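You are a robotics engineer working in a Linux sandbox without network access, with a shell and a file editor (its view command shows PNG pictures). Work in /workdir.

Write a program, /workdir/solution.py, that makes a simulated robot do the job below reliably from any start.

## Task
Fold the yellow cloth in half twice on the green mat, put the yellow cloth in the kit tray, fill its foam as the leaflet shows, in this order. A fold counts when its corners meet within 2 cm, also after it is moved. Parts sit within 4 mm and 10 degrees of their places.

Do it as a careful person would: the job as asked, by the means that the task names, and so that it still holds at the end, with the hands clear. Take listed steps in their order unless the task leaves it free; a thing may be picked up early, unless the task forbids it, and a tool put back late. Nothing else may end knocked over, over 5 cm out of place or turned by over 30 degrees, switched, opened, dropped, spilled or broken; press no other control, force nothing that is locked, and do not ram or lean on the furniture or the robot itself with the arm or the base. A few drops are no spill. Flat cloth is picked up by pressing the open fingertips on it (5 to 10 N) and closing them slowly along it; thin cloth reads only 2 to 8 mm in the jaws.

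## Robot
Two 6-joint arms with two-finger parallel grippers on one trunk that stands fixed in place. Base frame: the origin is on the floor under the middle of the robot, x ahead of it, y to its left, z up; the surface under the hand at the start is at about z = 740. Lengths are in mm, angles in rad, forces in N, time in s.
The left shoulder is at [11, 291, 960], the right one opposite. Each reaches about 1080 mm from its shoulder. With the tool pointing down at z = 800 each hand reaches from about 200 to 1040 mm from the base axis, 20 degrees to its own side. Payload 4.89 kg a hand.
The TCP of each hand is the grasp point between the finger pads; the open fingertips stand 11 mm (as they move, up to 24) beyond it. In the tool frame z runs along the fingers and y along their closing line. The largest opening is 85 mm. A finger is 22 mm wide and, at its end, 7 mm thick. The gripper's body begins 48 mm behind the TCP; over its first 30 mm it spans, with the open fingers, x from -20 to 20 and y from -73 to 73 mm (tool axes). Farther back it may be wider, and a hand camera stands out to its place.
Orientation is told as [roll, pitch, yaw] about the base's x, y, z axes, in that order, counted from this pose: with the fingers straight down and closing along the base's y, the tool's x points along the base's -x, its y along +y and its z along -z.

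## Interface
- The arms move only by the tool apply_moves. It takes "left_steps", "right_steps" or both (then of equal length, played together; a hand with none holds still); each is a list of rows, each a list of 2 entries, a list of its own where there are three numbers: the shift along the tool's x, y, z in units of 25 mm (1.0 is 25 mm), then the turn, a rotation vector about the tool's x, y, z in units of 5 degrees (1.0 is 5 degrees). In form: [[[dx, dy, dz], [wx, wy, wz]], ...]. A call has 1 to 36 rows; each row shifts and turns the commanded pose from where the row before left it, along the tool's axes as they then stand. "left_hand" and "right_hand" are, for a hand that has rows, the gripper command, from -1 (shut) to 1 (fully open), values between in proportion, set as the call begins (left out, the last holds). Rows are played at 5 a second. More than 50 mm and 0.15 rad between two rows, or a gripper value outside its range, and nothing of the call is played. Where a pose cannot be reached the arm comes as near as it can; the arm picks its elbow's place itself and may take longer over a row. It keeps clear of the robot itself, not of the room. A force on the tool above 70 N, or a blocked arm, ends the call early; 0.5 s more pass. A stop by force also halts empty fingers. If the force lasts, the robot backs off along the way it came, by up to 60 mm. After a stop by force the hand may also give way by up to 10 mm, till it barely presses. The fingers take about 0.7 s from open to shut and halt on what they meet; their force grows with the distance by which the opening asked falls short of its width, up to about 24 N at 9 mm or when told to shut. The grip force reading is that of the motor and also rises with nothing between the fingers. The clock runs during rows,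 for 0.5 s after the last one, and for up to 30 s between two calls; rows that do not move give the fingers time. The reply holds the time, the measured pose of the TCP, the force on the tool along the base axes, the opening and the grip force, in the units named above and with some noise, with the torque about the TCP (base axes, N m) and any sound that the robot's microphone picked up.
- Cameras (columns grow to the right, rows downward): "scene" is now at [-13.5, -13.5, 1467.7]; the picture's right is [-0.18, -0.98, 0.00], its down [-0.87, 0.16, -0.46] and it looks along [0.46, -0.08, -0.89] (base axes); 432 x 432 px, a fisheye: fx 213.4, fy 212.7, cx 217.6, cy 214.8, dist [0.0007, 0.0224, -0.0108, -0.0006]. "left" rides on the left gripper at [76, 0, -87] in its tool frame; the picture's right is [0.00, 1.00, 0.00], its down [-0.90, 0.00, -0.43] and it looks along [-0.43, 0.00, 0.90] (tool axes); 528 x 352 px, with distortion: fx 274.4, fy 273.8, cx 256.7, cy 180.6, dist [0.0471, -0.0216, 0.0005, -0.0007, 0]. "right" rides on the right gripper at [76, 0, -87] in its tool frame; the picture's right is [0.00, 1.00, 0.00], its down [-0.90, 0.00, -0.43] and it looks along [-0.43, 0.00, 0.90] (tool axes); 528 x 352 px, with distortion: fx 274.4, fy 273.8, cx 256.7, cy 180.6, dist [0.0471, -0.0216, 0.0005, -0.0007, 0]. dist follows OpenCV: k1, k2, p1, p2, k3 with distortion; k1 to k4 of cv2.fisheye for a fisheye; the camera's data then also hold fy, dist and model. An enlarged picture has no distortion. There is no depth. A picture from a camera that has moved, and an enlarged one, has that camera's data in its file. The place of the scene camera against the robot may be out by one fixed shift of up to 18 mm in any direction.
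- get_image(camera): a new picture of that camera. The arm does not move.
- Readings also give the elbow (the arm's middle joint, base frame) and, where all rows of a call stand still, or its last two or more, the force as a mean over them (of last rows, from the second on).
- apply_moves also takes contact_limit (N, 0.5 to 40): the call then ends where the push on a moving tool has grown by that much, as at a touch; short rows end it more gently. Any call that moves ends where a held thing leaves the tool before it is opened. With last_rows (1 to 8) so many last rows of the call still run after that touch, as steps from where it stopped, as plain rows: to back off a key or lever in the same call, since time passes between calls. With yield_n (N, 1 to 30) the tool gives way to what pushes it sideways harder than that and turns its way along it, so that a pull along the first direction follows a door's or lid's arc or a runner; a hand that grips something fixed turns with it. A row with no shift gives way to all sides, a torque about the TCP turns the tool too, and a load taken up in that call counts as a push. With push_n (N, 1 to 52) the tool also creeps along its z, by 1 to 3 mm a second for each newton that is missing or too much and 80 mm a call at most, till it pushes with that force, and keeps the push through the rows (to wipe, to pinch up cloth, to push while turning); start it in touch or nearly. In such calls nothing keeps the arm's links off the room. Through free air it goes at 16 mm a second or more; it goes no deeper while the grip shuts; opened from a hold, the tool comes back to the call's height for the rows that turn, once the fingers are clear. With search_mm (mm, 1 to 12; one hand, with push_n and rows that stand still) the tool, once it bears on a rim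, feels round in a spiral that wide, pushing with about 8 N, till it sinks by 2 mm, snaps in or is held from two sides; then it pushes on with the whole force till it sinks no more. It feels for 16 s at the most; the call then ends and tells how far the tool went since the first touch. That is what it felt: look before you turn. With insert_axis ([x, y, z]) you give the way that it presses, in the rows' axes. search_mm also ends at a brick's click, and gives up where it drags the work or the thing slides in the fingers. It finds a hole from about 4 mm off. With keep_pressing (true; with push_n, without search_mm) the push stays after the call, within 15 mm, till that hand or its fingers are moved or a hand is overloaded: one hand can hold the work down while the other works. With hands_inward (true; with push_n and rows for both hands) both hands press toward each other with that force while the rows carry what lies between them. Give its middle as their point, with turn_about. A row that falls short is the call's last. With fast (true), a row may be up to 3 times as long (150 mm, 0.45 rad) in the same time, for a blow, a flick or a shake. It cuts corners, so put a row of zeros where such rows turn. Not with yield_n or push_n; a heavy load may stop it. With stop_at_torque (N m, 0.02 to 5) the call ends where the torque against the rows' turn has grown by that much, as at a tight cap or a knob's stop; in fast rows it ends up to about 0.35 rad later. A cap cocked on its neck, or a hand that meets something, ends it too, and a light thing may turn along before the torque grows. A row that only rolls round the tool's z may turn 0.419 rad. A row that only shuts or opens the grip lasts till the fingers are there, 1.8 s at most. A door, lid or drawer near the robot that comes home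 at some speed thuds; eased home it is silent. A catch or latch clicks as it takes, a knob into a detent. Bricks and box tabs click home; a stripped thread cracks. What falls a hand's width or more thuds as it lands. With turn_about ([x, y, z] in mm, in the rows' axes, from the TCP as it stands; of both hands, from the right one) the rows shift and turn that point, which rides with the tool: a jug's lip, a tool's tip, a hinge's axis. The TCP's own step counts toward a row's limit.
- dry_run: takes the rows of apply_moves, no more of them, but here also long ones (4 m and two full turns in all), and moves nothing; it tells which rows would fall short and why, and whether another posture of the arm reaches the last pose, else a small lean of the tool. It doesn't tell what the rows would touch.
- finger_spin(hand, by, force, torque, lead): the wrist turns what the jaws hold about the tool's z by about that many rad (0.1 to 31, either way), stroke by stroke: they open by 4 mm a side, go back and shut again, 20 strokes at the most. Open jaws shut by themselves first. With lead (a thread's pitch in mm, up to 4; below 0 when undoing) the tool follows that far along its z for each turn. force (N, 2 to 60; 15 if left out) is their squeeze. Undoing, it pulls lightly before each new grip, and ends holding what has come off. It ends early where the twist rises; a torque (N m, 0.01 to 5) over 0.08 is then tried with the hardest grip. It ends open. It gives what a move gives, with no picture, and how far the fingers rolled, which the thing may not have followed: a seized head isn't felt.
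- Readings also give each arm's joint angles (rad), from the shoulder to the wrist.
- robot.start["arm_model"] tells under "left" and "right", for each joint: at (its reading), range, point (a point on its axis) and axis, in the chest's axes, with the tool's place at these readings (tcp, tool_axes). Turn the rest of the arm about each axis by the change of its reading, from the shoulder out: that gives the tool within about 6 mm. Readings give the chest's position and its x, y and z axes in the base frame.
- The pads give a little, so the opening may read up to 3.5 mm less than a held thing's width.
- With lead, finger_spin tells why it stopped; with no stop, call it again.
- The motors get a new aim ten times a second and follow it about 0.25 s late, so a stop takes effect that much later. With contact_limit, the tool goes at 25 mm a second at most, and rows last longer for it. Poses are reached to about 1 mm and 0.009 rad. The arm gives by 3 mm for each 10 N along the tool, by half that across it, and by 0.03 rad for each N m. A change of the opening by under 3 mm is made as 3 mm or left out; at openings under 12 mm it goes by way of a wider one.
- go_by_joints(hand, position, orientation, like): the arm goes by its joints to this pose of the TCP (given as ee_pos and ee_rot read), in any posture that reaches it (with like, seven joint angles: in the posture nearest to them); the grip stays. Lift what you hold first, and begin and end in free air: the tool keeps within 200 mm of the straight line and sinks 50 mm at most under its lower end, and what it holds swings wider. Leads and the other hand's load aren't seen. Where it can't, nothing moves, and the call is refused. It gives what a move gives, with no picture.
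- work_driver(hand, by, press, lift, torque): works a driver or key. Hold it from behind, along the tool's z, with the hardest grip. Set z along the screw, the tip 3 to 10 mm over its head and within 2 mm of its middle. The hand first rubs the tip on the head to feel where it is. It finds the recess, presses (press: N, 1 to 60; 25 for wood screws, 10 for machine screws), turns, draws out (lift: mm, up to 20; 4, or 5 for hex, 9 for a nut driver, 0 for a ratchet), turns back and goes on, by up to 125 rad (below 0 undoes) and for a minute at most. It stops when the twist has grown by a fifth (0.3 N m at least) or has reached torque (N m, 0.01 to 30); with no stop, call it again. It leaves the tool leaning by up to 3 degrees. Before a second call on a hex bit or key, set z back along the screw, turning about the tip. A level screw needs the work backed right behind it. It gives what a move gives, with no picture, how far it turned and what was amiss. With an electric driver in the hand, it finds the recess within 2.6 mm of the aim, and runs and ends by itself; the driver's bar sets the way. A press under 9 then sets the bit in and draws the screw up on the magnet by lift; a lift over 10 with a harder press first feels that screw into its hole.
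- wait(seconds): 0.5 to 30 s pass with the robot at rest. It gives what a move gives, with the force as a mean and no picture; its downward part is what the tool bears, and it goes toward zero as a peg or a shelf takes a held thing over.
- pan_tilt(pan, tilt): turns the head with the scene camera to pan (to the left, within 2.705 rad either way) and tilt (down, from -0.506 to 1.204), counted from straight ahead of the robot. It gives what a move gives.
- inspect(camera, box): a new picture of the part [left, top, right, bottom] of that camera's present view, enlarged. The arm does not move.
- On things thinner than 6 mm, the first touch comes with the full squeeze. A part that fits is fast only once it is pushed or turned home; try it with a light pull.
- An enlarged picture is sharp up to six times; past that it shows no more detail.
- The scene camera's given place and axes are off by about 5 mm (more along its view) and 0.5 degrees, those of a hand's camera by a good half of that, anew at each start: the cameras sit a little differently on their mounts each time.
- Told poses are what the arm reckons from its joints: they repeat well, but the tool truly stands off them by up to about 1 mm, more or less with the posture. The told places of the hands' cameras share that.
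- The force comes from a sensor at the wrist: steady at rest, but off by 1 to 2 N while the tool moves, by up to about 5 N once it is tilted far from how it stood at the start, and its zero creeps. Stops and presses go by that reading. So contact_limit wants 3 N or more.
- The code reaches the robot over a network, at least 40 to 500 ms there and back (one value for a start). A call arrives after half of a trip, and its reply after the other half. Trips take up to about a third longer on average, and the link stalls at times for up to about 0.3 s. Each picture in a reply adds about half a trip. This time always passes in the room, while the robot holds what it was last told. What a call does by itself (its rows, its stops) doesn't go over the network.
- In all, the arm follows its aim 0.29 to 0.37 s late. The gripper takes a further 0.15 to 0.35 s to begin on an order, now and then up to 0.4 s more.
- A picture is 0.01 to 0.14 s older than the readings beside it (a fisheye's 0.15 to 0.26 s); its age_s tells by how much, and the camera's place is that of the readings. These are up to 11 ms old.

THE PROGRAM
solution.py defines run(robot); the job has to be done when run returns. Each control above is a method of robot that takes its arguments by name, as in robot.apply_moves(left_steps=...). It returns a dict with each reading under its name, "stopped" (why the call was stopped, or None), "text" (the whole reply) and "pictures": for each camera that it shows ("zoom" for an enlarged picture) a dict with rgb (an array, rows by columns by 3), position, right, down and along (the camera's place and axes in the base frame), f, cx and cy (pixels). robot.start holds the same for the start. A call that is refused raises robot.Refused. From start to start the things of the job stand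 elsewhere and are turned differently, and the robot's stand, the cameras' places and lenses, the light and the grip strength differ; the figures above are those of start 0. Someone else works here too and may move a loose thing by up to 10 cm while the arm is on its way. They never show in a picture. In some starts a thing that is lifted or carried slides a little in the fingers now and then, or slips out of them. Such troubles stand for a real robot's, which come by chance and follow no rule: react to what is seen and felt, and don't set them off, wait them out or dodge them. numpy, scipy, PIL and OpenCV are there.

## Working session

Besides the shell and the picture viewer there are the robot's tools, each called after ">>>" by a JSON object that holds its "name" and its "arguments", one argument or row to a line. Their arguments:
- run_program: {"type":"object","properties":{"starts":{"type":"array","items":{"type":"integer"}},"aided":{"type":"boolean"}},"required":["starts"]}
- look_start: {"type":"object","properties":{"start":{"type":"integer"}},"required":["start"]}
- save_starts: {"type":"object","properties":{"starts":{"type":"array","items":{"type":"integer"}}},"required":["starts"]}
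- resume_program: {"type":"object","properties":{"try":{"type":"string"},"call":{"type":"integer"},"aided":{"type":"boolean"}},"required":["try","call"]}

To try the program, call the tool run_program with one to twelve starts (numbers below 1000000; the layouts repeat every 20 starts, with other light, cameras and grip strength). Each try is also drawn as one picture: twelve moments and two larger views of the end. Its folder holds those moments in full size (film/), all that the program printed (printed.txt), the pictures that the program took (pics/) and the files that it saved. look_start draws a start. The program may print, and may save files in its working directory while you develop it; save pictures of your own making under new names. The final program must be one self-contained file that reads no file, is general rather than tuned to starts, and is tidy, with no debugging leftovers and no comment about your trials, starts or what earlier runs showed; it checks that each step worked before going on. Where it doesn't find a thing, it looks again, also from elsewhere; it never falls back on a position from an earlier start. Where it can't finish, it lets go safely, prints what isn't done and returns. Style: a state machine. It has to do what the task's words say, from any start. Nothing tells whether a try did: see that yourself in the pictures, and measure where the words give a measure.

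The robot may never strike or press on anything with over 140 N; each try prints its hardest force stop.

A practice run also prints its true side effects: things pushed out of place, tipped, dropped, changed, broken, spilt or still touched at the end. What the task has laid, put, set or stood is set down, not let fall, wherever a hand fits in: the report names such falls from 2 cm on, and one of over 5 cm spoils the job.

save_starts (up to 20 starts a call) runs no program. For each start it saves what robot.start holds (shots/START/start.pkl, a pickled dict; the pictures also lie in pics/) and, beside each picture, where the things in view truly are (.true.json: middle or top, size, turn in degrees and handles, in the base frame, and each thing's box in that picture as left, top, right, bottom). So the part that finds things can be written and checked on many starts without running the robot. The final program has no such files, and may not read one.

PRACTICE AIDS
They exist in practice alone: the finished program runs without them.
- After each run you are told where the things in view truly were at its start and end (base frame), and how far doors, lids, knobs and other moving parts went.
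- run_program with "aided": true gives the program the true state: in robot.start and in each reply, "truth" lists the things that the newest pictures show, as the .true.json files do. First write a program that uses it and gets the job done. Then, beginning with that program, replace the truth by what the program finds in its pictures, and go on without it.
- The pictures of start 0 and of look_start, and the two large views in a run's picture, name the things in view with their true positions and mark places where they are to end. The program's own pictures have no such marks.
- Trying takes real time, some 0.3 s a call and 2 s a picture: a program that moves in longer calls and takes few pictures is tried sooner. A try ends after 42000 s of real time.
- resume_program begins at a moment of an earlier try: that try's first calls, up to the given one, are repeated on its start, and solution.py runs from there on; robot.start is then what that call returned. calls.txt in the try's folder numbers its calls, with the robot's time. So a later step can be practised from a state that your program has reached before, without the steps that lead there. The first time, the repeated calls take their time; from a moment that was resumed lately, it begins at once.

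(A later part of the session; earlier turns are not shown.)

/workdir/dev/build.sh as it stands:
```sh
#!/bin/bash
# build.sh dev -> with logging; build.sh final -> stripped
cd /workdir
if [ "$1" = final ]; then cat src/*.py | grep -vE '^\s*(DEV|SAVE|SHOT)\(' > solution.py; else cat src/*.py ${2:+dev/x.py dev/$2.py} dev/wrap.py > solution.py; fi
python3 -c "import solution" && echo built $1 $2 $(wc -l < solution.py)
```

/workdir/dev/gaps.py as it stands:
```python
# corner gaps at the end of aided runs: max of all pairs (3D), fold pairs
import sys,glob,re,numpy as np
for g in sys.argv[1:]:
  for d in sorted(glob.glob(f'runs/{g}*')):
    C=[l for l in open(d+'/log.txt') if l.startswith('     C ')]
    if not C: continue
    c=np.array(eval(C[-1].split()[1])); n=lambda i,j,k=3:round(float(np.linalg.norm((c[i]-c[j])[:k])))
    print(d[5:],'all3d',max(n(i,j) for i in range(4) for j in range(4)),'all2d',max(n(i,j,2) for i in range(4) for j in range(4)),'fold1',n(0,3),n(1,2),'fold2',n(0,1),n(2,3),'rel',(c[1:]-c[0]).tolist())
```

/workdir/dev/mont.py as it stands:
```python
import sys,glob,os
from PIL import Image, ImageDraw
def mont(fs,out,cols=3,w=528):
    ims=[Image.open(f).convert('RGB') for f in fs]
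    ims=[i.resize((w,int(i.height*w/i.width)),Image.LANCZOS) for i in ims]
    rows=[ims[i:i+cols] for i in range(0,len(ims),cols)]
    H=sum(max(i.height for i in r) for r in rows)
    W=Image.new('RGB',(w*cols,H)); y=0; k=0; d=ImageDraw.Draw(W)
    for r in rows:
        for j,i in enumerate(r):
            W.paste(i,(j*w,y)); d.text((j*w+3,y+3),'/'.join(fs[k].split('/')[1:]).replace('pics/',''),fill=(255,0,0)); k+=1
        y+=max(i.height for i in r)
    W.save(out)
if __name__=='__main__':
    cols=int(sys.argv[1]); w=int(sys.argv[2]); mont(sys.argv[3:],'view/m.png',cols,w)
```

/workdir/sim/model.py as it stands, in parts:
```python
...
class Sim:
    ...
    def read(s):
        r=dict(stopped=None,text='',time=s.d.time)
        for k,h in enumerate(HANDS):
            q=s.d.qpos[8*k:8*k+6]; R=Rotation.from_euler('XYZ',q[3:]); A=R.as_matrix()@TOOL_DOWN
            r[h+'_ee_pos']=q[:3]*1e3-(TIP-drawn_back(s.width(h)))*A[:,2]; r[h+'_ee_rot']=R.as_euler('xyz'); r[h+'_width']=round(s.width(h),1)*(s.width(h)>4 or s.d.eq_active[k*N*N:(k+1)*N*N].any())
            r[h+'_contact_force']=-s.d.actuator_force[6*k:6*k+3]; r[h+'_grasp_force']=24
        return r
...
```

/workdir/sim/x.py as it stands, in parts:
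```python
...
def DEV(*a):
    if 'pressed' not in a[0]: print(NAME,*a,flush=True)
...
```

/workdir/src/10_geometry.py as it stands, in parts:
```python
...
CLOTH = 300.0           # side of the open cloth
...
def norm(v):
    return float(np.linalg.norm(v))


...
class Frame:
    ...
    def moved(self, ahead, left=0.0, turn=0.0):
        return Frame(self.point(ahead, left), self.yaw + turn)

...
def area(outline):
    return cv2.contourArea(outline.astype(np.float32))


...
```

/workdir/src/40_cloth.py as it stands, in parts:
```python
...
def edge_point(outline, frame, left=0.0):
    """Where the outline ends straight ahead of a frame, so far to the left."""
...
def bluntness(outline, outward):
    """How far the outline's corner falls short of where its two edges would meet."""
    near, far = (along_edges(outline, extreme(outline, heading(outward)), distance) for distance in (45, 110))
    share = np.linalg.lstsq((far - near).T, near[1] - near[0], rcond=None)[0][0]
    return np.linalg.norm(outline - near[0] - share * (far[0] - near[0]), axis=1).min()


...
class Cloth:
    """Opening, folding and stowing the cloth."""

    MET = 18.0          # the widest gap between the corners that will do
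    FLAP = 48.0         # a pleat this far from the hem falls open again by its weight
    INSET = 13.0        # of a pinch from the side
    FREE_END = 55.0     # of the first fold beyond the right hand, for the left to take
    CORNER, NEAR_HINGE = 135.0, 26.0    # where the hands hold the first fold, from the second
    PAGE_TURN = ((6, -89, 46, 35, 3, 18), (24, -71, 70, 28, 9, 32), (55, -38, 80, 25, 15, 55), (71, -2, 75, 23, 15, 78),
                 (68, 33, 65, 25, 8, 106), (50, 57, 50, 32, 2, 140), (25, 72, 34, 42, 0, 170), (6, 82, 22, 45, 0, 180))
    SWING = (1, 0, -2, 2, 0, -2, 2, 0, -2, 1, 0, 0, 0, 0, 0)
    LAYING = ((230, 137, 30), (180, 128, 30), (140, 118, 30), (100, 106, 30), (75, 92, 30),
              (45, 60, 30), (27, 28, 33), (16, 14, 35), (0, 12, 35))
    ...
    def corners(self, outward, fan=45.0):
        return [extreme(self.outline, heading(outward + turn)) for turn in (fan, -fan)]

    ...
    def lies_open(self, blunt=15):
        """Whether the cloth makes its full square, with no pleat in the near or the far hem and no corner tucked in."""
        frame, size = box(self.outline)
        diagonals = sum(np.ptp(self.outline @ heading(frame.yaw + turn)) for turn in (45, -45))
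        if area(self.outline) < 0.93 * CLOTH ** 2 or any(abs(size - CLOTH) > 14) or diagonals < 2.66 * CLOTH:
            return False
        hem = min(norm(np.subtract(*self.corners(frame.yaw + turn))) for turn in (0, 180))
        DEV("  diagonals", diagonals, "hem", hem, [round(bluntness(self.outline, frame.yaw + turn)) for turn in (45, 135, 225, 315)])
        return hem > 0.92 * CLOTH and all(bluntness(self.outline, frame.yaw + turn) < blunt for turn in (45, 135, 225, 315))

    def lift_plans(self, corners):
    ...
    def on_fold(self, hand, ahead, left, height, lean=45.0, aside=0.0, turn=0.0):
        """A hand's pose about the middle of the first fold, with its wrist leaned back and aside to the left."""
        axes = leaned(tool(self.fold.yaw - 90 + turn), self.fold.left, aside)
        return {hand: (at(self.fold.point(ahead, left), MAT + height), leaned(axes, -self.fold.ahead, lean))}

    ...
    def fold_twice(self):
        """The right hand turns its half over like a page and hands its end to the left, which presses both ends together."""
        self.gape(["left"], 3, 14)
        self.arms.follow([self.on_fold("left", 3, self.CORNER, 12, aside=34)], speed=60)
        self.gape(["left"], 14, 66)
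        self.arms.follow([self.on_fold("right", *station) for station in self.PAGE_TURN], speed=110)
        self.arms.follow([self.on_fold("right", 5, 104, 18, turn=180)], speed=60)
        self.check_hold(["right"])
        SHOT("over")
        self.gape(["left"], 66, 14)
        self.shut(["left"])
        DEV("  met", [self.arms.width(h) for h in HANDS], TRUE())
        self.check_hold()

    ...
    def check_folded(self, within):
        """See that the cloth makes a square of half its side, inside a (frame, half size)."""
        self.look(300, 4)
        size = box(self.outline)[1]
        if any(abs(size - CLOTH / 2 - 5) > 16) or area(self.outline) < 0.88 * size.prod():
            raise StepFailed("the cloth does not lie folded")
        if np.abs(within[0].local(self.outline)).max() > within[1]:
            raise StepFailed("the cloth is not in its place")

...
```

```bash
cd /workdir && python3 - <<'EOF'
def sub(a,b,f='src/40_cloth.py'):
    s=open(f).read(); assert s.count(a)==1,(f,a,s.count(a)); open(f,'w').write(s.replace(a,b))
sub('''        """Whether the cloth makes its full square, with no pleat in the near or the far hem and no corner tucked in."""''','''        """Whether the cloth makes its full square, with nothing pleated across it and no corner tucked in."""''')
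sub('''        hem = min(norm(np.subtract(*self.corners(frame.yaw + turn))) for turn in (0, 180))
        DEV("  diagonals", diagonals, "hem", hem, [round(bluntness(self.outline, frame.yaw + turn)) for turn in (45, 135, 225, 315)])
        return hem > 0.92 * CLOTH and all(bluntness(self.outline, frame.yaw + turn) < blunt for turn in (45, 135, 225, 315))
''','''        across = norm(np.subtract(*(edge_point(self.outline, frame.moved(0, 0, turn)) for turn in (90, -90))))
        hem = min(norm(np.subtract(*self.corners(frame.yaw + turn))) for turn in (0, 180))
        tuck = max(bluntness(self.outline, frame.yaw + turn) for turn in (45, 135, 225, 315))
        DEV("  diagonals", diagonals, "across", across, "hem", hem, "tuck", tuck)
        return across > CLOTH - 6.5 and hem > CLOTH - 24 and tuck < blunt
''')
sub('''        if any(abs(size - CLOTH / 2 - 5) > 16) or area(self.outline) < 0.88 * size.prod():''','''        if any(size < CLOTH / 2 - 11) or any(size > self.FOLDED) or area(self.outline) < 0.88 * size.prod():''')
sub('''    FLAP = 48.0 ''','''    FOLDED = 167, 163   # the folded cloth is longer or wider only if its halves lie shifted
    FLAP = 48.0 ''')
sub('self.on_fold("right", 5, 104, 18, turn=180)','self.on_fold("right", 5, 102, 18, turn=180)')
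EOF
bash dev/build.sh dev c1; cat dev/lagtab.py
```

```text
built dev c1 1719
# y/x of idx1, idx2, idx3 relative to idx0 through the cloth steps
import sys,glob,re,numpy as np
for g in sys.argv[1:]:
  for d in sorted(glob.glob(f'runs/{g}*')):
    out=[];st=''
    for l in open(d+'/res.txt'):
        m=re.search(r'(\[\[[-\d,\[\]]+\]\]) top (\d+)',l); w=l.split()
        if w[1]=='STATE':
            st=w[2]
            if st=='fold_once': out=[]
        if not m or st not in('fold_twice','stow','fold_once','even_out','square_up',''): continue
        c=np.array(eval(m.group(1))); r=c[1:]-c[0]
        tag={'met':'M','laid':'L','drawn':'d'}.get(w[1]) or ('g'+w[3][:4] if w[1]=='gap' else 'S' if w[1]=='hangs' and st=='stow' else None)
        if tag: out.append(f"{tag}({r[0,0]},{r[0,1]}|{r[1,1]})" if st!='fold_once' else f"1st({r[0,1]},{r[1,1]-r[2,1]})")
    print(d[5:].replace('start',''),' '.join(o for o in out if o[0]!='d' or len(sys.argv)>9))
```

>>> {"name": "run_program", "arguments": {
  "starts": [62,65,69,66,68,70,72,73,75,76,22,29],
  "aided": true
}}

```text
start 62: the program ran to its end; ended at 657 s after 321 calls; force stops 0; side effects: none; picture: runs/179_start62/film.png
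truly, at the start (base frame, mm): yellow cloth middle [790.0, 171.0, 758.0], its own corners [[770.0, 222.0, 749.0], [709.0, 186.0, 745.0], [861.0, 68.0, 745.0], [906.0, 219.0, 746.0]], 37% lying open; green mat top [725.0, 180.0, 744.0], turned 90.0 degrees; kit tray top [630.0, -190.0, 744.0], turned -90.0 degrees; blue spray bottle middle [625.0, -347.0, 789.0], turned 179.0 degrees; red primer bottle middle [770.0, -385.0, 774.0], turned 57.0 degrees; green wax tube middle [443.0, -239.0, 780.0], turned 16.0 degrees; pocket squeegee middle [559.0, -345.0, 789.0], turned -90.0 degrees; felt block middle [676.0, -472.0, 770.0], turned -126.0 degrees; kit tray middle [680.0, -190.0, 755.0], turned -90.0 degrees
truly, at the end (base frame, mm): yellow cloth middle [627.0, -195.0, 749.0], its own corners [[694.0, -130.0, 745.0], [698.0, -124.0, 747.0], [695.0, -119.0, 745.0], [690.0, -125.0, 745.0]], 26% lying open; green mat top [725.0, 180.0, 744.0], turned 90.0 degrees; kit tray top [630.0, -190.0, 744.0], turned -90.0 degrees; blue spray bottle middle [625.0, -347.0, 789.0], turned 179.0 degrees; red primer bottle middle [770.0, -385.0, 774.0], turned 57.0 degrees; green wax tube middle [443.0, -239.0, 780.0], turned 16.0 degrees; pocket squeegee middle [559.0, -345.0, 789.0], turned -90.0 degrees; felt block middle [676.0, -472.0, 770.0], turned -126.0 degrees; kit tray middle [680.0, -190.0, 755.0], turned -90.0 degrees; wax tin middle [480.0, 735.0, 748.0], turned -100.0 degrees; brush middle [580.0, 745.0, 749.0], turned -96.0 degrees
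The kit is packed.

start 65: the program ran to its end; ended at 368 s after 209 calls; force stops 0; side effects: none; picture: runs/179_start65/film.png
truly, at the start (base frame, mm): yellow cloth middle [641.0, 194.0, 760.0], its own corners [[595.0, 226.0, 758.0], [568.0, 159.0, 745.0], [759.0, 144.0, 745.0], [742.0, 298.0, 747.0]], 32% lying open; green mat top [675.0, 180.0, 744.0], turned 90.0 degrees; kit tray top [580.0, -190.0, 744.0], turned -90.0 degrees; blue spray bottle middle [681.0, -410.0, 789.0], turned -118.0 degrees; red primer bottle middle [617.0, -355.0, 774.0], turned 105.0 degrees; green wax tube middle [765.0, -371.0, 780.0], turned 141.0 degrees; pocket squeegee middle [509.0, -345.0, 789.0], turned -90.0 degrees; felt block middle [577.0, -460.0, 770.0], turned -22.0 degrees; kit tray middle [630.0, -190.0, 755.0], turned -90.0 degrees
truly, at the end (base frame, mm): yellow cloth middle [575.0, -194.0, 748.0], its own corners [[646.0, -131.0, 745.0], [647.0, -127.0, 750.0], [644.0, -126.0, 746.0], [642.0, -124.0, 745.0]], 26% lying open; green mat top [675.0, 180.0, 744.0], turned 90.0 degrees; kit tray top [580.0, -190.0, 744.0], turned -90.0 degrees; blue spray bottle middle [681.0, -410.0, 789.0], turned -118.0 degrees; red primer bottle middle [617.0, -355.0, 774.0], turned 105.0 degrees; green wax tube middle [765.0, -371.0, 780.0], turned 141.0 degrees; pocket squeegee middle [509.0, -345.0, 789.0], turned -90.0 degrees; felt block middle [577.0, -460.0, 770.0], turned -22.0 degrees; kit tray middle [630.0, -190.0, 755.0], turned -90.0 degrees; cleaning kit leaflet middle [919.0, -301.0, 873.0], turned -91.0 degrees; brush middle [530.0, 745.0, 749.0], turned -96.0 degrees; wax tin middle [430.0, 735.0, 748.0], turned -100.0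 degrees
The kit is packed.

start 69: the program ran to its end; ended at 825 s after 435 calls; force stops 0; side effects: none; picture: runs/179_start69/film.png
truly, at the start (base frame, mm): yellow cloth middle [674.0, 271.0, 758.0], its own corners [[657.0, 314.0, 748.0], [591.0, 285.0, 745.0], [753.0, 163.0, 745.0], [802.0, 311.0, 745.0]], 33% lying open; green mat top [675.0, 180.0, 744.0], turned 90.0 degrees; kit tray top [580.0, -190.0, 744.0], turned -90.0 degrees; blue spray bottle middle [605.0, -358.0, 789.0], turned -51.0 degrees; red primer bottle middle [350.0, -285.0, 774.0], turned 3.0 degrees; green wax tube middle [674.0, -349.0, 780.0], turned 54.0 degrees; pocket squeegee middle [509.0, -345.0, 789.0], turned -90.0 degrees; felt block middle [663.0, -451.0, 770.0], turned -61.0 degrees; cleaning kit leaflet middle [897.0, -355.0, 873.0], turned -91.0 degrees; kit tray middle [630.0, -190.0, 755.0], turned -90.0 degrees
truly, at the end (base frame, mm): yellow cloth middle [573.0, -199.0, 749.0], its own corners [[647.0, -147.0, 745.0], [627.0, -128.0, 748.0], [659.0, -134.0, 752.0], [644.0, -126.0, 745.0]], 28% lying open; green mat top [675.0, 180.0, 744.0], turned 90.0 degrees; kit tray top [580.0, -190.0, 744.0], turned -90.0 degrees; blue spray bottle middle [605.0, -358.0, 789.0], turned -51.0 degrees; red primer bottle middle [350.0, -285.0, 774.0], turned 3.0 degrees; green wax tube middle [674.0, -349.0, 780.0], turned 54.0 degrees; pocket squeegee middle [509.0, -345.0, 789.0], turned -90.0 degrees; felt block middle [663.0, -451.0, 770.0], turned -61.0 degrees; kit tray middle [630.0, -190.0, 755.0], turned -90.0 degrees; cleaning kit leaflet middle [897.0, -355.0, 873.0], turned -91.0 degrees; brush middle [530.0, 745.0, 749.0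], turned -96.0 degrees; wax tin middle [430.0, 735.0, 748.0], turned -100.0 degrees
The kit is packed.

start 66: the program ran to its end; ended at 629 s after 272 calls; force stops 0; side effects: none; picture: runs/179_start66/film.png
truly, at the start (base frame, mm): yellow cloth middle [854.0, 152.0, 758.0], its own corners [[821.0, 198.0, 749.0], [773.0, 145.0, 745.0], [957.0, 91.0, 745.0], [954.0, 240.0, 747.0]], 35% lying open; green mat top [775.0, 80.0, 744.0], turned 90.0 degrees; kit tray top [680.0, -290.0, 744.0], turned -90.0 degrees; blue spray bottle middle [806.0, -470.0, 789.0], turned -100.0 degrees; red primer bottle middle [874.0, -468.0, 774.0], turned 58.0 degrees; green wax tube middle [722.0, -473.0, 780.0], turned -132.0 degrees; pocket squeegee middle [609.0, -445.0, 789.0], turned -90.0 degrees; felt block middle [862.0, -530.0, 770.0], turned -168.0 degrees
truly, at the end (base frame, mm): yellow cloth middle [675.0, -290.0, 748.0], its own corners [[746.0, -226.0, 745.0], [747.0, -225.0, 747.0], [744.0, -217.0, 747.0], [743.0, -220.0, 745.0]], 27% lying open; green mat top [775.0, 80.0, 744.0], turned 90.0 degrees; kit tray top [680.0, -290.0, 744.0], turned -90.0 degrees; blue spray bottle middle [806.0, -470.0, 789.0], turned -100.0 degrees; red primer bottle middle [874.0, -468.0, 774.0], turned 58.0 degrees; green wax tube middle [722.0, -473.0, 780.0], turned -132.0 degrees; pocket squeegee middle [609.0, -445.0, 789.0], turned -90.0 degrees; wax tin middle [530.0, 635.0, 748.0], turned -100.0 degrees; kit tray middle [730.0, -290.0, 755.0], turned -90.0 degrees; red pack middle [435.0, 645.0, 748.0], turned -87.0 degrees; brush middle [630.0, 645.0, 749.0], turned -96.0 degrees; mailer right inner wall middle [490.0, 746.0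, 741.0], turned to 0.0 degrees (shut 90.0, open 0.0)
truly, parts that move: mailer right inner wall turns from 90 (shut) to 0 (open) degrees: 0 at the start, 0 to 0 on the way, 0 at the end
The kit is packed.

start 68: the program ran to its end; ended at 1277 s after 602 calls; force stops 0; side effects: none; picture: runs/179_start68/film.png
truly, at the start (base frame, mm): yellow cloth middle [698.0, 249.0, 759.0], its own corners [[672.0, 286.0, 745.0], [611.0, 240.0, 745.0], [788.0, 169.0, 745.0], [808.0, 329.0, 745.0]], 37% lying open; green mat top [725.0, 130.0, 744.0], turned 90.0 degrees; kit tray top [630.0, -240.0, 744.0], turned -90.0 degrees; blue spray bottle middle [698.0, -439.0, 789.0], turned -10.0 degrees; red primer bottle middle [774.0, -457.0, 774.0], turned -23.0 degrees; green wax tube middle [704.0, -530.0, 780.0], turned -162.0 degrees; pocket squeegee middle [559.0, -395.0, 789.0], turned -90.0 degrees; felt block middle [633.0, -402.0, 770.0], turned 83.0 degrees; kit tray middle [680.0, -240.0, 755.0], turned -90.0 degrees
truly, at the end (base frame, mm): yellow cloth middle [624.0, -242.0, 748.0], its own corners [[696.0, -172.0, 746.0], [696.0, -178.0, 745.0], [697.0, -184.0, 745.0], [698.0, -175.0, 747.0]], 26% lying open; green mat top [725.0, 130.0, 744.0], turned 90.0 degrees; kit tray top [630.0, -240.0, 744.0], turned -90.0 degrees; blue spray bottle middle [698.0, -439.0, 789.0], turned -10.0 degrees; red primer bottle middle [774.0, -457.0, 774.0], turned -23.0 degrees; green wax tube middle [704.0, -530.0, 780.0], turned -162.0 degrees; pocket squeegee middle [559.0, -395.0, 789.0], turned -90.0 degrees; felt block middle [633.0, -402.0, 770.0], turned 83.0 degrees; kit tray middle [680.0, -240.0, 755.0], turned -90.0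 degrees; wax tin middle [480.0, 685.0, 748.0], turned -100.0 degrees; brush middle [580.0, 695.0, 749.0], turned -96.0 degrees; red pack middle [385.0, 695.0, 748.0], turned -87.0 degrees
stow: the cloth does not lie folded
The kit is packed.

start 70: the program ran to its end; ended at 382 s after 216 calls; force stops 0; side effects: none; picture: runs/179_start70/film.png
truly, at the start (base frame, mm): yellow cloth middle [765.0, 160.0, 759.0], its own corners [[732.0, 224.0, 764.0], [683.0, 152.0, 745.0], [863.0, 86.0, 745.0], [898.0, 235.0, 745.0]], 36% lying open; kit tray top [630.0, -240.0, 744.0], turned -90.0 degrees; blue spray bottle middle [762.0, -516.0, 789.0], turned 160.0 degrees; red primer bottle middle [791.0, -411.0, 774.0], turned -31.0 degrees; green wax tube middle [669.0, -463.0, 780.0], turned -139.0 degrees; pocket squeegee middle [559.0, -395.0, 789.0], turned -90.0 degrees; felt block middle [852.0, -409.0, 770.0], turned 109.0 degrees; kit tray middle [680.0, -240.0, 755.0], turned -90.0 degrees
truly, at the end (base frame, mm): yellow cloth middle [625.0, -241.0, 749.0], its own corners [[690.0, -171.0, 745.0], [695.0, -174.0, 748.0], [693.0, -169.0, 748.0], [690.0, -171.0, 746.0]], 26% lying open; green mat top [725.0, 130.0, 744.0], turned 90.0 degrees; kit tray top [630.0, -240.0, 744.0], turned -90.0 degrees; blue spray bottle middle [762.0, -516.0, 789.0], turned 160.0 degrees; red primer bottle middle [791.0, -411.0, 774.0], turned -31.0 degrees; green wax tube middle [669.0, -463.0, 780.0], turned -139.0 degrees; pocket squeegee middle [559.0, -395.0, 789.0], turned -90.0 degrees; felt block middle [852.0, -409.0, 770.0], turned 109.0 degrees; kit tray middle [680.0, -240.0, 755.0], turned -90.0 degrees; wax tin middle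 [480.0, 685.0, 748.0], turned -100.0 degrees; brush middle [580.0, 695.0, 749.0], turned -96.0 degrees; red pack middle [385.0, 695.0, 748.0], turned -87.0 degrees
The kit is packed.

start 72: the program ran to its end; ended at 405 s after 216 calls; force stops 0; side effects: none; picture: runs/179_start72/film.png
truly, at the start (base frame, mm): yellow cloth middle [701.0, 238.0, 763.0], its own corners [[696.0, 281.0, 745.0], [611.0, 266.0, 745.0], [772.0, 154.0, 745.0], [843.0, 282.0, 746.0]], 33% lying open; green mat top [675.0, 180.0, 744.0], turned 90.0 degrees; kit tray top [580.0, -190.0, 744.0], turned -90.0 degrees; blue spray bottle middle [337.0, -281.0, 789.0], turned 79.0 degrees; red primer bottle middle [458.0, -436.0, 774.0], turned 142.0 degrees; green wax tube middle [650.0, -427.0, 780.0], turned 102.0 degrees; pocket squeegee middle [509.0, -345.0, 789.0], turned -90.0 degrees; felt block middle [695.0, -379.0, 770.0], turned -166.0 degrees; kit tray middle [630.0, -190.0, 755.0], turned -90.0 degrees
truly, at the end (base frame, mm): yellow cloth middle [579.0, -187.0, 748.0], its own corners [[648.0, -119.0, 745.0], [648.0, -119.0, 754.0], [645.0, -115.0, 752.0], [646.0, -113.0, 745.0]], 26% lying open; green mat top [675.0, 180.0, 744.0], turned 90.0 degrees; kit tray top [580.0, -190.0, 744.0], turned -90.0 degrees; blue spray bottle middle [337.0, -281.0, 789.0], turned 79.0 degrees; red primer bottle middle [458.0, -436.0, 774.0], turned 142.0 degrees; green wax tube middle [650.0, -427.0, 780.0], turned 102.0 degrees; pocket squeegee middle [509.0, -345.0, 789.0], turned -90.0 degrees; felt block middle [695.0, -379.0, 770.0], turned -166.0 degrees; kit tray middle [630.0, -190.0, 755.0], turned -90.0 degrees; cleaning kit leaflet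 middle [902.0, -343.0, 873.0], turned -91.0 degrees; brush middle [530.0, 745.0, 749.0], turned -96.0 degrees; wax tin middle [430.0, 735.0, 748.0], turned -100.0 degrees
The kit is packed.

start 73: the program ran to its end; ended at 559 s after 277 calls; force stops 0; side effects: none; picture: runs/179_start73/film.png
truly, at the start (base frame, mm): yellow cloth middle [730.0, 157.0, 758.0], its own corners [[719.0, 199.0, 748.0], [652.0, 180.0, 745.0], [799.0, 53.0, 746.0], [872.0, 191.0, 746.0]], 34% lying open; kit tray top [630.0, -190.0, 744.0], turned -90.0 degrees; blue spray bottle middle [454.0, -322.0, 789.0], turned 55.0 degrees; red primer bottle middle [794.0, -337.0, 774.0], turned -56.0 degrees; green wax tube middle [622.0, -386.0, 780.0], turned 159.0 degrees; pocket squeegee middle [559.0, -345.0, 789.0], turned -90.0 degrees; felt block middle [703.0, -481.0, 770.0], turned -176.0 degrees; kit tray middle [680.0, -190.0, 755.0], turned -90.0 degrees
truly, at the end (base frame, mm): yellow cloth middle [627.0, -188.0, 748.0], its own corners [[697.0, -124.0, 745.0], [696.0, -120.0, 749.0], [695.0, -117.0, 746.0], [695.0, -119.0, 745.0]], 26% lying open; green mat top [725.0, 180.0, 744.0], turned 90.0 degrees; kit tray top [630.0, -190.0, 744.0], turned -90.0 degrees; blue spray bottle middle [454.0, -322.0, 789.0], turned 55.0 degrees; red primer bottle middle [794.0, -337.0, 774.0], turned -56.0 degrees; green wax tube middle [622.0, -386.0, 780.0], turned 159.0 degrees; pocket squeegee middle [559.0, -345.0, 789.0], turned -90.0 degrees; felt block middle [703.0, -481.0, 770.0], turned -176.0 degrees; kit tray middle [680.0, -190.0, 755.0], turned -90.0 degrees; wax tin middle [480.0, 735.0, 748.0], turned -100.0 degrees; brush middle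 [580.0, 745.0, 749.0], turned -96.0 degrees
The kit is packed.

start 75: the program ran to its end; ended at 403 s after 216 calls; force stops 0; side effects: none; picture: runs/179_start75/film.png
truly, at the start (base frame, mm): yellow cloth middle [758.0, 174.0, 758.0], its own corners [[750.0, 235.0, 745.0], [679.0, 204.0, 745.0], [842.0, 91.0, 745.0], [882.0, 226.0, 746.0]], 36% lying open; green mat top [725.0, 80.0, 744.0], turned 90.0 degrees; kit tray top [630.0, -290.0, 744.0], turned -90.0 degrees; blue spray bottle middle [612.0, -525.0, 789.0], turned -91.0 degrees; red primer bottle middle [650.0, -459.0, 774.0], turned -43.0 degrees; green wax tube middle [695.0, -547.0, 780.0], turned 94.0 degrees; pocket squeegee middle [559.0, -445.0, 789.0], turned -90.0 degrees; felt block middle [394.0, -405.0, 770.0], turned -21.0 degrees; kit tray middle [680.0, -290.0, 755.0], turned -90.0 degrees; cleaning kit leaflet middle [961.0, -400.0, 873.0], turned -93.0 degrees
truly, at the end (base frame, mm): yellow cloth middle [626.0, -292.0, 748.0], its own corners [[698.0, -227.0, 745.0], [698.0, -227.0, 747.0], [695.0, -221.0, 747.0], [695.0, -224.0, 746.0]], 26% lying open; green mat top [725.0, 80.0, 744.0], turned 90.0 degrees; kit tray top [630.0, -290.0, 744.0], turned -90.0 degrees; blue spray bottle middle [612.0, -525.0, 789.0], turned -91.0 degrees; red primer bottle middle [650.0, -459.0, 774.0], turned -43.0 degrees; green wax tube middle [695.0, -547.0, 780.0], turned 94.0 degrees; pocket squeegee middle [559.0, -445.0, 789.0], turned -90.0 degrees; felt block middle [394.0, -405.0, 770.0], turned -21.0 degrees; kit tray middle [680.0, -290.0, 755.0], turned -90.0 degrees; wax tin middle [480.0, 635.0, 748.0], turned -100.0 degrees; brush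 middle [580.0, 645.0, 749.0], turned -96.0 degrees; red pack middle [385.0, 645.0, 748.0], turned -87.0 degrees; mailer right inner wall middle [440.0, 746.0, 741.0], turned to 0.0 degrees (shut 90.0, open 0.0)
truly, parts that move: mailer right inner wall turns from 90 (shut) to 0 (open) degrees: 0 at the start, 0 to 0 on the way, 0 at the end
The kit is packed.

start 76: the program ran to its end; ended at 445 s after 219 calls; force stops 0; side effects: none; picture: runs/179_start76/film.png
truly, at the start (base frame, mm): yellow cloth middle [672.0, 248.0, 761.0], its own corners [[585.0, 332.0, 750.0], [595.0, 262.0, 745.0], [746.0, 146.0, 746.0], [799.0, 307.0, 746.0]], 31% lying open; green mat top [725.0, 180.0, 744.0], turned 90.0 degrees; kit tray top [630.0, -190.0, 744.0], turned -90.0 degrees; blue spray bottle middle [810.0, -337.0, 789.0], turned 128.0 degrees; red primer bottle middle [773.0, -403.0, 774.0], turned 47.0 degrees; green wax tube middle [622.0, -375.0, 780.0], turned -115.0 degrees; pocket squeegee middle [559.0, -345.0, 789.0], turned -90.0 degrees; felt block middle [704.0, -355.0, 770.0], turned -51.0 degrees; kit tray middle [680.0, -190.0, 755.0], turned -90.0 degrees
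truly, at the end (base frame, mm): yellow cloth middle [626.0, -191.0, 748.0], its own corners [[697.0, -123.0, 746.0], [697.0, -127.0, 752.0], [693.0, -118.0, 754.0], [692.0, -119.0, 750.0]], 27% lying open; green mat top [725.0, 180.0, 744.0], turned 90.0 degrees; kit tray top [630.0, -190.0, 744.0], turned -90.0 degrees; blue spray bottle middle [810.0, -337.0, 789.0], turned 128.0 degrees; red primer bottle middle [773.0, -403.0, 774.0], turned 47.0 degrees; green wax tube middle [622.0, -375.0, 780.0], turned -115.0 degrees; pocket squeegee middle [559.0, -345.0, 789.0], turned -90.0 degrees; felt block middle [704.0, -355.0, 770.0], turned -51.0 degrees; kit tray middle [680.0, -190.0, 755.0], turned -90.0 degrees; wax tin middle [480.0, 735.0, 748.0], turned -100.0 degrees; brush middle [580.0, 745.0, 749.0], turned -96.0 degrees
The kit is packed.

start 22: the program ran to its end; ended at 567 s after 304 calls; force stops 0; side effects: none; picture: runs/179_start22/film.png
truly, at the start (base frame, mm): yellow cloth middle [789.0, 172.0, 758.0], its own corners [[770.0, 223.0, 749.0], [709.0, 186.0, 745.0], [861.0, 69.0, 745.0], [906.0, 220.0, 746.0]], 37% lying open; green mat top [725.0, 180.0, 744.0], turned 90.0 degrees; kit tray top [630.0, -190.0, 744.0], turned -90.0 degrees; blue spray bottle middle [625.0, -346.0, 789.0], turned 179.0 degrees; red primer bottle middle [770.0, -385.0, 774.0], turned 57.0 degrees; green wax tube middle [443.0, -239.0, 780.0], turned 16.0 degrees; pocket squeegee middle [559.0, -345.0, 789.0], turned -90.0 degrees; felt block middle [677.0, -472.0, 770.0], turned -126.0 degrees; kit tray middle [680.0, -190.0, 755.0], turned -90.0 degrees; cleaning kit leaflet middle [959.0, -293.0, 873.0], turned -88.0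 degrees
truly, at the end (base frame, mm): yellow cloth middle [628.0, -191.0, 748.0], its own corners [[696.0, -127.0, 745.0], [699.0, -122.0, 749.0], [698.0, -119.0, 746.0], [695.0, -121.0, 745.0]], 24% lying open; green mat top [725.0, 180.0, 744.0], turned 90.0 degrees; kit tray top [630.0, -190.0, 744.0], turned -90.0 degrees; blue spray bottle middle [625.0, -346.0, 789.0], turned 179.0 degrees; red primer bottle middle [770.0, -385.0, 774.0], turned 57.0 degrees; green wax tube middle [443.0, -239.0, 780.0], turned 16.0 degrees; pocket squeegee middle [559.0, -345.0, 789.0], turned -90.0 degrees; felt block middle [677.0, -472.0, 770.0], turned -126.0 degrees; kit tray middle [680.0, -190.0, 755.0], turned -90.0 degrees; wax tin middle [480.0, 735.0, 748.0], turned -100.0 degrees; brush middle [580.0, 745.0, 749.0], turned -96.0 degrees
The kit is packed.

start 29: the program ran to its end; ended at 438 s after 203 calls; force stops 0; side effects: none; picture: runs/179_start29/film.png
truly, at the start (base frame, mm): yellow cloth middle [674.0, 272.0, 758.0], its own corners [[657.0, 314.0, 748.0], [590.0, 285.0, 745.0], [753.0, 163.0, 745.0], [802.0, 311.0, 745.0]], 33% lying open; green mat top [675.0, 180.0, 744.0], turned 90.0 degrees; kit tray top [580.0, -190.0, 744.0], turned -90.0 degrees; blue spray bottle middle [605.0, -357.0, 789.0], turned -51.0 degrees; red primer bottle middle [350.0, -285.0, 774.0], turned 3.0 degrees; green wax tube middle [674.0, -349.0, 780.0], turned 54.0 degrees; pocket squeegee middle [509.0, -345.0, 789.0], turned -90.0 degrees; felt block middle [664.0, -451.0, 770.0], turned -61.0 degrees; kit tray middle [630.0, -190.0, 755.0], turned -90.0 degrees; cleaning kit leaflet middle [898.0, -355.0, 873.0], turned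 -91.0 degrees
truly, at the end (base frame, mm): yellow cloth middle [566.0, -187.0, 749.0], its own corners [[634.0, -125.0, 745.0], [625.0, -108.0, 746.0], [620.0, -106.0, 745.0], [632.0, -121.0, 745.0]], 26% lying open; green mat top [675.0, 180.0, 744.0], turned 90.0 degrees; kit tray top [580.0, -189.0, 744.0], turned -90.0 degrees; blue spray bottle middle [605.0, -357.0, 789.0], turned -51.0 degrees; red primer bottle middle [350.0, -285.0, 774.0], turned 3.0 degrees; green wax tube middle [674.0, -349.0, 780.0], turned 54.0 degrees; pocket squeegee middle [509.0, -345.0, 789.0], turned -90.0 degrees; felt block middle [664.0, -451.0, 770.0], turned -61.0 degrees; kit tray middle [630.0, -189.0, 755.0], turned -90.0 degrees; cleaning kit leaflet middle [898.0, -355.0, 873.0], turned -91.0 degrees; brush middle [530.0, 745.0, 749.0], turned -96.0 degrees; wax tin middle [430.0, 735.0, 748.0], turned -100.0 degrees
The kit is packed.
```

```bash
cd /workdir; python3 dev/gaps.py 179 | cut -c1-100; python3 dev/lagtab.py 179 | cut -c1-200; python3 dev/t_width.py 179_start29 179_start69 179_start68; for s in 29 69 68; do echo == $s; grep -v "pressed\|calib\|dragged" runs/179_start$s/res.txt | grep "STATE\|diag\|FAIL" | cut -c1-130 | grep -v "STATE smooth\|STATE inspect"; done
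```

```text
179_start22 all3d 8 all2d 8 fold1 6 4 fold2 7 4 rel [[3, 5, 4], [2, 8, 1], [-1, 6, 0]]
179_start29 all3d 24 all2d 24 fold1 4 5 fold2 19 19 rel [[-9, 17, 1], [-14, 19, 0], [-2, 4, 0]]
179_start62 all3d 11 all2d 11 fold1 6 6 fold2 7 8 rel [[4, 6, 2], [1, 11, 0], [-4, 5, 0]]
179_start65 all3d 8 all2d 8 fold1 8 5 fold2 6 3 rel [[1, 4, 5], [-2, 5, 1], [-4, 7, 0]]
179_start66 all3d 9 all2d 9 fold1 7 9 fold2 2 4 rel [[1, 1, 2], [-2, 9, 2], [-3, 6, 0]]
179_start68 all3d 12 all2d 12 fold1 4 6 fold2 6 9 rel [[0, -6, -1], [1, -12, -1], [2, -3, 1]]
179_start69 all3d 33 all2d 33 fold1 21 33 fold2 28 18 rel [[-20, 19, 3], [12, 13, 7], [-3, 21, 0]]
179_start70 all3d 7 all2d 6 fold1 1 5 fold2 7 4 rel [[5, -3, 3], [3, 2, 3], [0, 0, 1]]
179_start72 all3d 11 all2d 6 fold1 6 5 fold2 9 7 rel [[0, 0, 9], [-3, 4, 7], [-2, 6, 0]]
179_start73 all3d 7 all2d 7 fold1 5 4 fold2 6 2 rel [[-1, 4, 4], [-2, 7, 1], [-2, 5, 0]]
179_start75 all3d 7 all2d 7 fold1 4 7 fold2 2 3 rel [[0, 0, 2], [-3, 6, 2], [-3, 3, 1]]
179_start76 all3d 10 all2d 10 fold1 8 10 fold2 7 4 rel [[0, -4, 6], [-4, 5, 8], [-5, 4, 4]]
179_22 1st(-292,-293) M(1,-7|2) L(-4,-5|5) g11.8(1,-9|4) g3.4(0,1|6) S(18,8|17) g8.2(3,0|8) g4.3(3,5|8)
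179_29 1st(-290,-283) M(-6,-6|-28) L(-8,-4|-18) g11.0(-7,-2|-14) g3.0(1,4|2) S(13,21|14) g9.1(-8,11|18) g2.8(-9,17|19)
179_62 1st(-291,-295) M(1,-29|-38) L(3,-2|-4) g3.7(3,-2|-4) g4.0(9,-1|4) S(10,7|17) g1.6(6,1|12) g2.1(4,6|11)
179_65 1st(-289,-284) M(-2,-13|-30) L(-4,-7|-12) g11.9(-1,-9|-12) g4.2(-1,0|0) S(13,9|11) g5.4(0,2|4) g2.1(1,4|5)
179_66 1st(-285,-292) M(-3,-46|-71) L(0,-17|-10) g14.6(1,-16|-8) g6.9(2,-8|-1) S(9,2|14) g13.6(0,-8|9) g7.7(1,1|9)
179_68 1st(292,294) M(0,-7|-6) L(4,-8|-6) g7.6(4,-8|-6) g2.5(3,-9|-8) S(-21,-13|-19) g5.3(0,-8|-13) g3.7(0,-6|-12)
179_69 1st(-288,-290) M(-27,-12|-6) L(-24,-6|0) g11.1(-22,-8|0) g1.3(-17,9|9) S(6,14|14) g6.4(-22,12|13) g1.3(-20,19|13)
179_70 1st(-288,-286) M(2,-26|-56) L(-2,-14|-16) g16.4(-1,-14|-16) g8.0(0,-4|-6) S(22,8|6) g10.3(5,-11|2) g4.3(5,-3|2)
179_72 1st(-292,-292) M(-4,-16|-4) L(-6,-9|0) g16.4(-1,-11|-1) g9.1(-1,-4|0) S(20,8|10) g12.7(0,-3|5) g10.7(0,0|4)
179_73 1st(-289,-289) M(-3,-13|-21) L(-3,-8|-5) g14.7(-1,-10|-5) g10.0(-3,-6|-2) S(7,5|8) g7.5(0,1|8) g4.2(-1,4|7)
179_75 1st(-292,-274) M(-2,-23|-60) L(-3,-8|-10) g11.7(-4,-9|-10) g5.7(-1,-4|-4) S(19,5|10) g8.9(0,-2|7) g6.6(0,0|6)
179_76 1st(-290,-293) M(1,-21|-4) L(1,-16|-2) g17.5(1,-17|-2) g9.9(2,-9|0) S(9,1|11) g9.3(1,-7|5) g8.7(0,-4|5)
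179_29 OPEN294 l149/153:14(-5,-7,-19,-9) l152/156:8(-9,-5,-7,-13) l151/155:8(-10,-6,-8,-14) r157/157:19(-14,-2,5,-10) r154/154:20(-18,0,2,-14)
179_69 OPEN300 l157/157:20(-7,-15,-7,5) l154/155:15(-14,-5,-5,1) l153/155:15(-14,-5,-5,1) r156/156:21(-17,-7,-3,4) r158/159:21(-16,2,-2,5)
179_68 OPEN299 l151/152:17(0,-17,-7,-3) l149/154:10(-4,-14,-6,-6) l153/155:11(-5,-13,-2,-7) l152/155:11(-5,-13,-2,-7) r163/163:19(-4,-9,9,3) r162/162:19(-5,-11,8,2)
1 [  1.  152.1 154.1  11.8 144.2 140.3 142.9 145.5] [0.  2.1 1.6 3.7 4.7 4.  4.2 5.3]
0 [  0.  158.  158.3  17.8 141.9 145.8 150.3 149. ] [0.  3.  2.8 3.2 8.7 4.1 6.4 6.5]
== 29
0 STATE survey [[657,314,748],[590,285,745],[753,163,745],[802,311,745]] top 791 sp 214
45 STATE shake_out [[657,314,748],[590,285,745],[753,163,745],[802,311,745]] top 791 sp 214
78   diagonals 813.0 across 294.5 hem 285.1 tuck 5.6
81   diagonals 812.4 across 294.9 hem 284.9 tuck 6.3
81 STATE fold_once [[453,209,743],[499,-77,741],[777,-31,761],[746,248,745]] top 761 sp 408
96 STATE fold_twice [[662,263,745],[659,-27,751],[654,-26,762],[662,257,747]] top 767 sp 290
149 STATE stow [[658,265,745],[659,269,755],[648,267,745],[657,261,747]] top 767 sp 15
== 69
0 STATE survey [[657,314,748],[591,285,745],[753,163,745],[802,311,745]] top 791 sp 213
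45 STATE shake_out [[657,314,748],[591,285,745],[753,163,745],[802,311,745]] top 791 sp 213
79   diagonals 805.3 across 293.5 hem 276.2 tuck 11.8
91 STATE shake_out [[450,305,741],[508,17,745],[764,46,747],[735,330,745]] top 764 sp 407
114 STATE shake_out [[532,252,745],[518,-42,748],[728,-29,746],[709,256,747]] top 759 sp 354
150   diagonals 814.3 across 296.7 hem 292.0 tuck 10.6
164 STATE shake_out [[449,347,741],[493,53,745],[753,77,745],[723,355,745]] top 759 sp 407
192 STATE shake_out [[534,249,745],[514,-43,749],[727,-38,745],[713,254,745]] top 759 sp 358
229   diagonals 814.3 across 297.4 hem 288.8 tuck 11.0
240 STATE shake_out [[449,339,741],[489,44,745],[751,62,746],[730,340,745]] top 760 sp 410
266 STATE shake_out [[530,251,745],[514,-44,749],[726,-34,745],[712,257,745]] top 759 sp 360
300   diagonals 819.9 across 298.5 hem 292.8 tuck 10.6
314   diagonals 803.9 across 300.9 hem 282.6 tuck 13.2
314 STATE fold_once [[450,336,741],[498,42,745],[765,74,745],[733,352,745]] top 760 sp 410
331 STATE fold_twice [[663,251,747],[638,-37,754],[679,-29,745],[660,261,745]] top 768 sp 299
380 STATE stow [[656,254,745],[639,263,751],[674,263,749],[657,269,745]] top 767 sp 35
== 68
0 STATE survey [[672,286,745],[611,240,745],[788,169,745],[808,329,745]] top 798 sp 216
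45 STATE shake_out [[672,286,745],[611,240,745],[788,169,745],[808,329,745]] top 798 sp 216
93 STATE shake_out [[487,241,741],[545,86,754],[804,14,752],[773,302,745]] top 767 sp 390
118 STATE shake_out [[530,168,746],[468,-47,748],[676,-65,745],[715,175,745]] top 781 sp 332
154   diagonals 801.4 across 290.3 hem 258.6 tuck 5.1
166   diagonals 813.5 across 299.4 hem 287.9 tuck 6.2
166 STATE fold_once [[494,268,741],[539,-23,745],[815,14,755],[787,300,745]] top 755 sp 410
184 STATE fold_twice [[712,248,745],[708,-41,759],[697,-36,762],[709,246,747]] top 769 sp 289
245 STATE stow [[706,251,745],[712,243,747],[704,254,745],[708,249,745]] top 768 sp 14
281 FAIL stow the cloth does not lie folded
281 STATE release [[695,-195,745],[696,-201,750],[692,-182,745],[693,-188,745]] top 766 sp 20
303 STATE shake_out [[737,52,746],[826,69,745],[692,97,756],[535,78,745]] top 799 sp 291
335 STATE shake_out [[760,51,745],[849,105,749],[733,192,753],[618,59,745]] top 775 sp 236
362 STATE shake_out [[726,-59,745],[687,227,745],[506,186,752],[512,-73,745]] top 773 sp 347
412 STATE shake_out [[819,25,745],[840,290,745],[569,334,759],[543,45,745]] top 768 sp 398
438 STATE shake_out [[724,-81,746],[709,210,745],[511,199,741],[512,-92,745]] top 758 sp 361
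475   diagonals 821.7 across 295.1 hem 290.0 tuck 5.5
478   diagonals 821.8 across 295.1 hem 290.0 tuck 5.0
478 STATE fold_once [[814,-91,745],[815,201,745],[526,204,755],[518,-87,743]] top 755 sp 414
497 STATE fold_twice [[711,-48,748],[710,244,747],[710,246,745],[710,-48,746]] top 768 sp 294
546 STATE stow [[708,255,748],[711,246,746],[709,247,745],[709,255,749]] top 765 sp 10
```

```bash
cd /workdir && for s in 69 29; do sed -n '/STATE fold_once/,$p' runs/179_start$s/res.txt | grep -v "pressed" | cut -c1-150; ls runs/179_start$s/pics | grep -v json | sort -n | tail -19 | tr '\n' ' '; echo; done
```

```text
314 STATE fold_once [[450,336,741],[498,42,745],[765,74,745],[733,352,745]] top 760 sp 410
326   take {'left': (2.2, 25.6), 'right': (1.9, 25.8)} [[464,338,745],[514,48,745],[765,78,745],[727,360,745]] top 761 sp 398
330   hangs [2.2, 1.9] [[775,250,757],[775,-33,782],[766,-26,747],[768,259,772]] top 902 sp 292
331   laid [[663,251,747],[638,-37,754],[679,-29,745],[660,261,745]] top 768 sp 299
331 STATE fold_twice [[663,251,747],[638,-37,754],[679,-29,745],[660,261,745]] top 768 sp 299
342   met [4.1, 1.9] [[663,251,747],[636,239,750],[678,245,755],[660,261,745]] top 777 sp 43
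348   zipped [3.7, 2.2] [[660,250,747],[634,239,751],[675,244,751],[649,260,745]] top 769 sp 41
352   hangs [3.7, 2.2] [[775,248,759],[790,249,790],[801,252,751],[770,259,766]] top 906 sp 41
353   laid [[657,254,745],[633,248,751],[673,254,753],[657,266,745]] top 771 sp 40
364 look 23726 [164. 156.] 1.5 [[657,254,745],[635,246,750],[675,254,751],[657,266,745]] top 766 sp 41
368   gap seen 11.1 [[657,254,745],[635,246,750],[675,254,751],[657,266,745]] top 766 sp 41
372   drawn 32.0 4.0 [ 0.6 -2.4  2.8] [[657,254,745],[635,259,748],[674,265,751],[657,268,745]] top 768 sp 40
376 look 23866 [163. 155.] 0.48969557881355286 [[656,254,745],[639,263,751],[674,263,749],[657,269,745]] top 767 sp 35
380   gap seen 1.3 [[656,254,745],[639,263,751],[674,263,749],[657,269,745]] top 767 sp 35
380 STATE stow [[656,254,745],[639,263,751],[674,263,749],[657,269,745]] top 767 sp 35
383 tray 0.56 [ 629.7 -190.5  770. ] 0.1885385119609477
386 look 23863 [164. 154.] 0.9469513893127441 [[656,254,745],[639,263,751],[674,263,749],[657,269,745]] top 767 sp 35
403   shut [3.7, 4.1] [[657,253,745],[642,258,751],[675,259,750],[657,268,745]] top 775 sp 33
405   behind 0.0 1.0 [3.7, 3.0]
407   hangs [3.7, 3.0] [[772,-156,795],[778,-142,829],[790,-142,792],[763,-138,804]] top 944 sp 39
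413 tray 0.56 [ 629.7 -190.7  770. ] 0.2848186442326793
416 look 24296 [166. 157.] -6.1 [[646,-157,745],[624,-145,750],[659,-144,753],[644,-136,745]] top 768 sp 35
420   gap seen 6.4 [[646,-157,745],[624,-145,750],[659,-144,753],[644,-136,745]] top 768 sp 35
424   drawn 32.0 3.8 [ 0.7 -1.1  3.5] [[647,-148,745],[622,-134,750],[657,-133,755],[644,-128,745]] top 768 sp 35
428 look 24336 [166. 159.] -4.0 [[647,-147,745],[627,-128,748],[659,-134,752],[644,-126,745]] top 768 sp 33
432   gap seen 1.3 [[647,-147,745],[627,-128,748],[659,-134,752],[644,-126,745]] top 768 sp 33
330_left.png 343_left.png 358_left.png 411_left.png 414_left.png 415_zoom.png 424_left.png 427_left.png 428_zoom.png 431_right.png 434_left.png 454_left.png 462_right.png 465_right.png 469_right.png 470_zoom.png 478_right.png 481_right.png 482_zoom.png 
81 STATE fold_once [[453,209,743],[499,-77,741],[777,-31,761],[746,248,745]] top 761 sp 408
91   take {'left': (2.3, 37.2), 'right': (2.0, 36.5)} [[466,214,745],[511,-73,741],[766,-31,761],[730,249,745]] top 761 sp 389
95   hangs [2.3, 2.0] [[770,261,757],[758,-19,755],[787,-24,768],[772,257,763]] top 902 sp 286
96   laid [[662,263,745],[659,-27,751],[654,-26,762],[662,257,747]] top 767 sp 290
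96 STATE fold_twice [[662,263,745],[659,-27,751],[654,-26,762],[662,257,747]] top 767 sp 290
109   met [4.9, 2.0] [[662,262,745],[656,256,750],[647,234,758],[662,257,747]] top 770 sp 34
117   zipped [4.9, 2.0] [[662,262,745],[654,256,749],[644,235,759],[661,257,747]] top 770 sp 35
121   hangs [4.3, 2.0] [[766,261,756],[779,261,771],[771,246,766],[767,258,756]] top 905 sp 20
122   laid [[658,265,745],[650,261,753],[648,247,748],[658,260,747]] top 775 sp 21
133 look 22328 [157. 153.] 1.1 [[658,265,745],[651,263,756],[648,251,748],[658,261,747]] top 769 sp 17
137   gap seen 11.0 [[658,265,745],[651,263,756],[648,251,748],[658,261,747]] top 769 sp 17
141   drawn 32.0 4.2 [ 0.5 -1.4  2.5] [[658,265,745],[637,267,776],[643,255,751],[658,261,747]] top 778 sp 37
145 look 23146 [157. 156.] 0.9793196320533752 [[658,265,745],[659,269,755],[648,267,745],[657,261,747]] top 767 sp 15
149   gap seen 3.0 [[658,265,745],[659,269,755],[648,267,745],[657,261,747]] top 767 sp 15
149 STATE stow [[658,265,745],[659,269,755],[648,267,745],[657,261,747]] top 767 sp 15
152 tray 0.58 [ 630.  -190.2  770. ] 0.29251883626875064
155 look 23090 [157. 155.] 0.0 [[658,265,745],[659,269,755],[648,267,745],[657,261,747]] top 767 sp 15
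171   shut [4.9, 2.0] [[658,262,745],[650,267,753],[648,268,745],[657,258,747]] top 771 sp 14
173   behind 0.0 1.0 [3.5, 2.0]
175   hangs [3.5, 2.0] [[762,-138,792],[775,-117,819],[761,-124,812],[763,-132,798]] top 940 sp 37
181 tray 0.57 [ 629.8 -190.4  770. ] 0.32463986381636695
184 look 22692 [155. 157.] 4.8 [[633,-127,745],[625,-116,751],[622,-109,745],[631,-123,745]] top 764 sp 21
188   gap seen 9.1 [[633,-127,745],[625,-116,751],[622,-109,745],[631,-123,745]] top 764 sp 21
192   drawn 32.0 3.8 [0.1 0.6 2.7] [[634,-125,745],[619,-104,751],[615,-106,745],[632,-122,745]] top 767 sp 27
196 look 22509 [158. 154.] 3.4 [[634,-125,745],[625,-108,746],[620,-106,745],[632,-121,745]] top 766 sp 24
200   gap seen 2.8 [[634,-125,745],[625,-108,746],[620,-106,745],[632,-121,745]] top 766 sp 24
083_left.png 097_left.png 101_left.png 163_left.png 167_left.png 168_zoom.png 177_left.png 180_left.png 181_zoom.png 184_right.png 188_left.png 207_left.png 216_right.png 220_right.png 223_right.png 224_zoom.png 233_right.png 236_right.png 237_zoom.png 
```

```bash
cd /workdir && P=runs/179_start69/pics; Q=runs/179_start29/pics; python3 dev/mont.py 4 500 $P/343_left.png $P/358_left.png $P/424_left.png $P/415_zoom.png $P/428_zoom.png $P/482_zoom.png $Q/101_left.png $Q/163_left.png $Q/188_left.png $Q/220_right.png $Q/233_right.png $Q/237_zoom.png
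```

```text
(no output)
```

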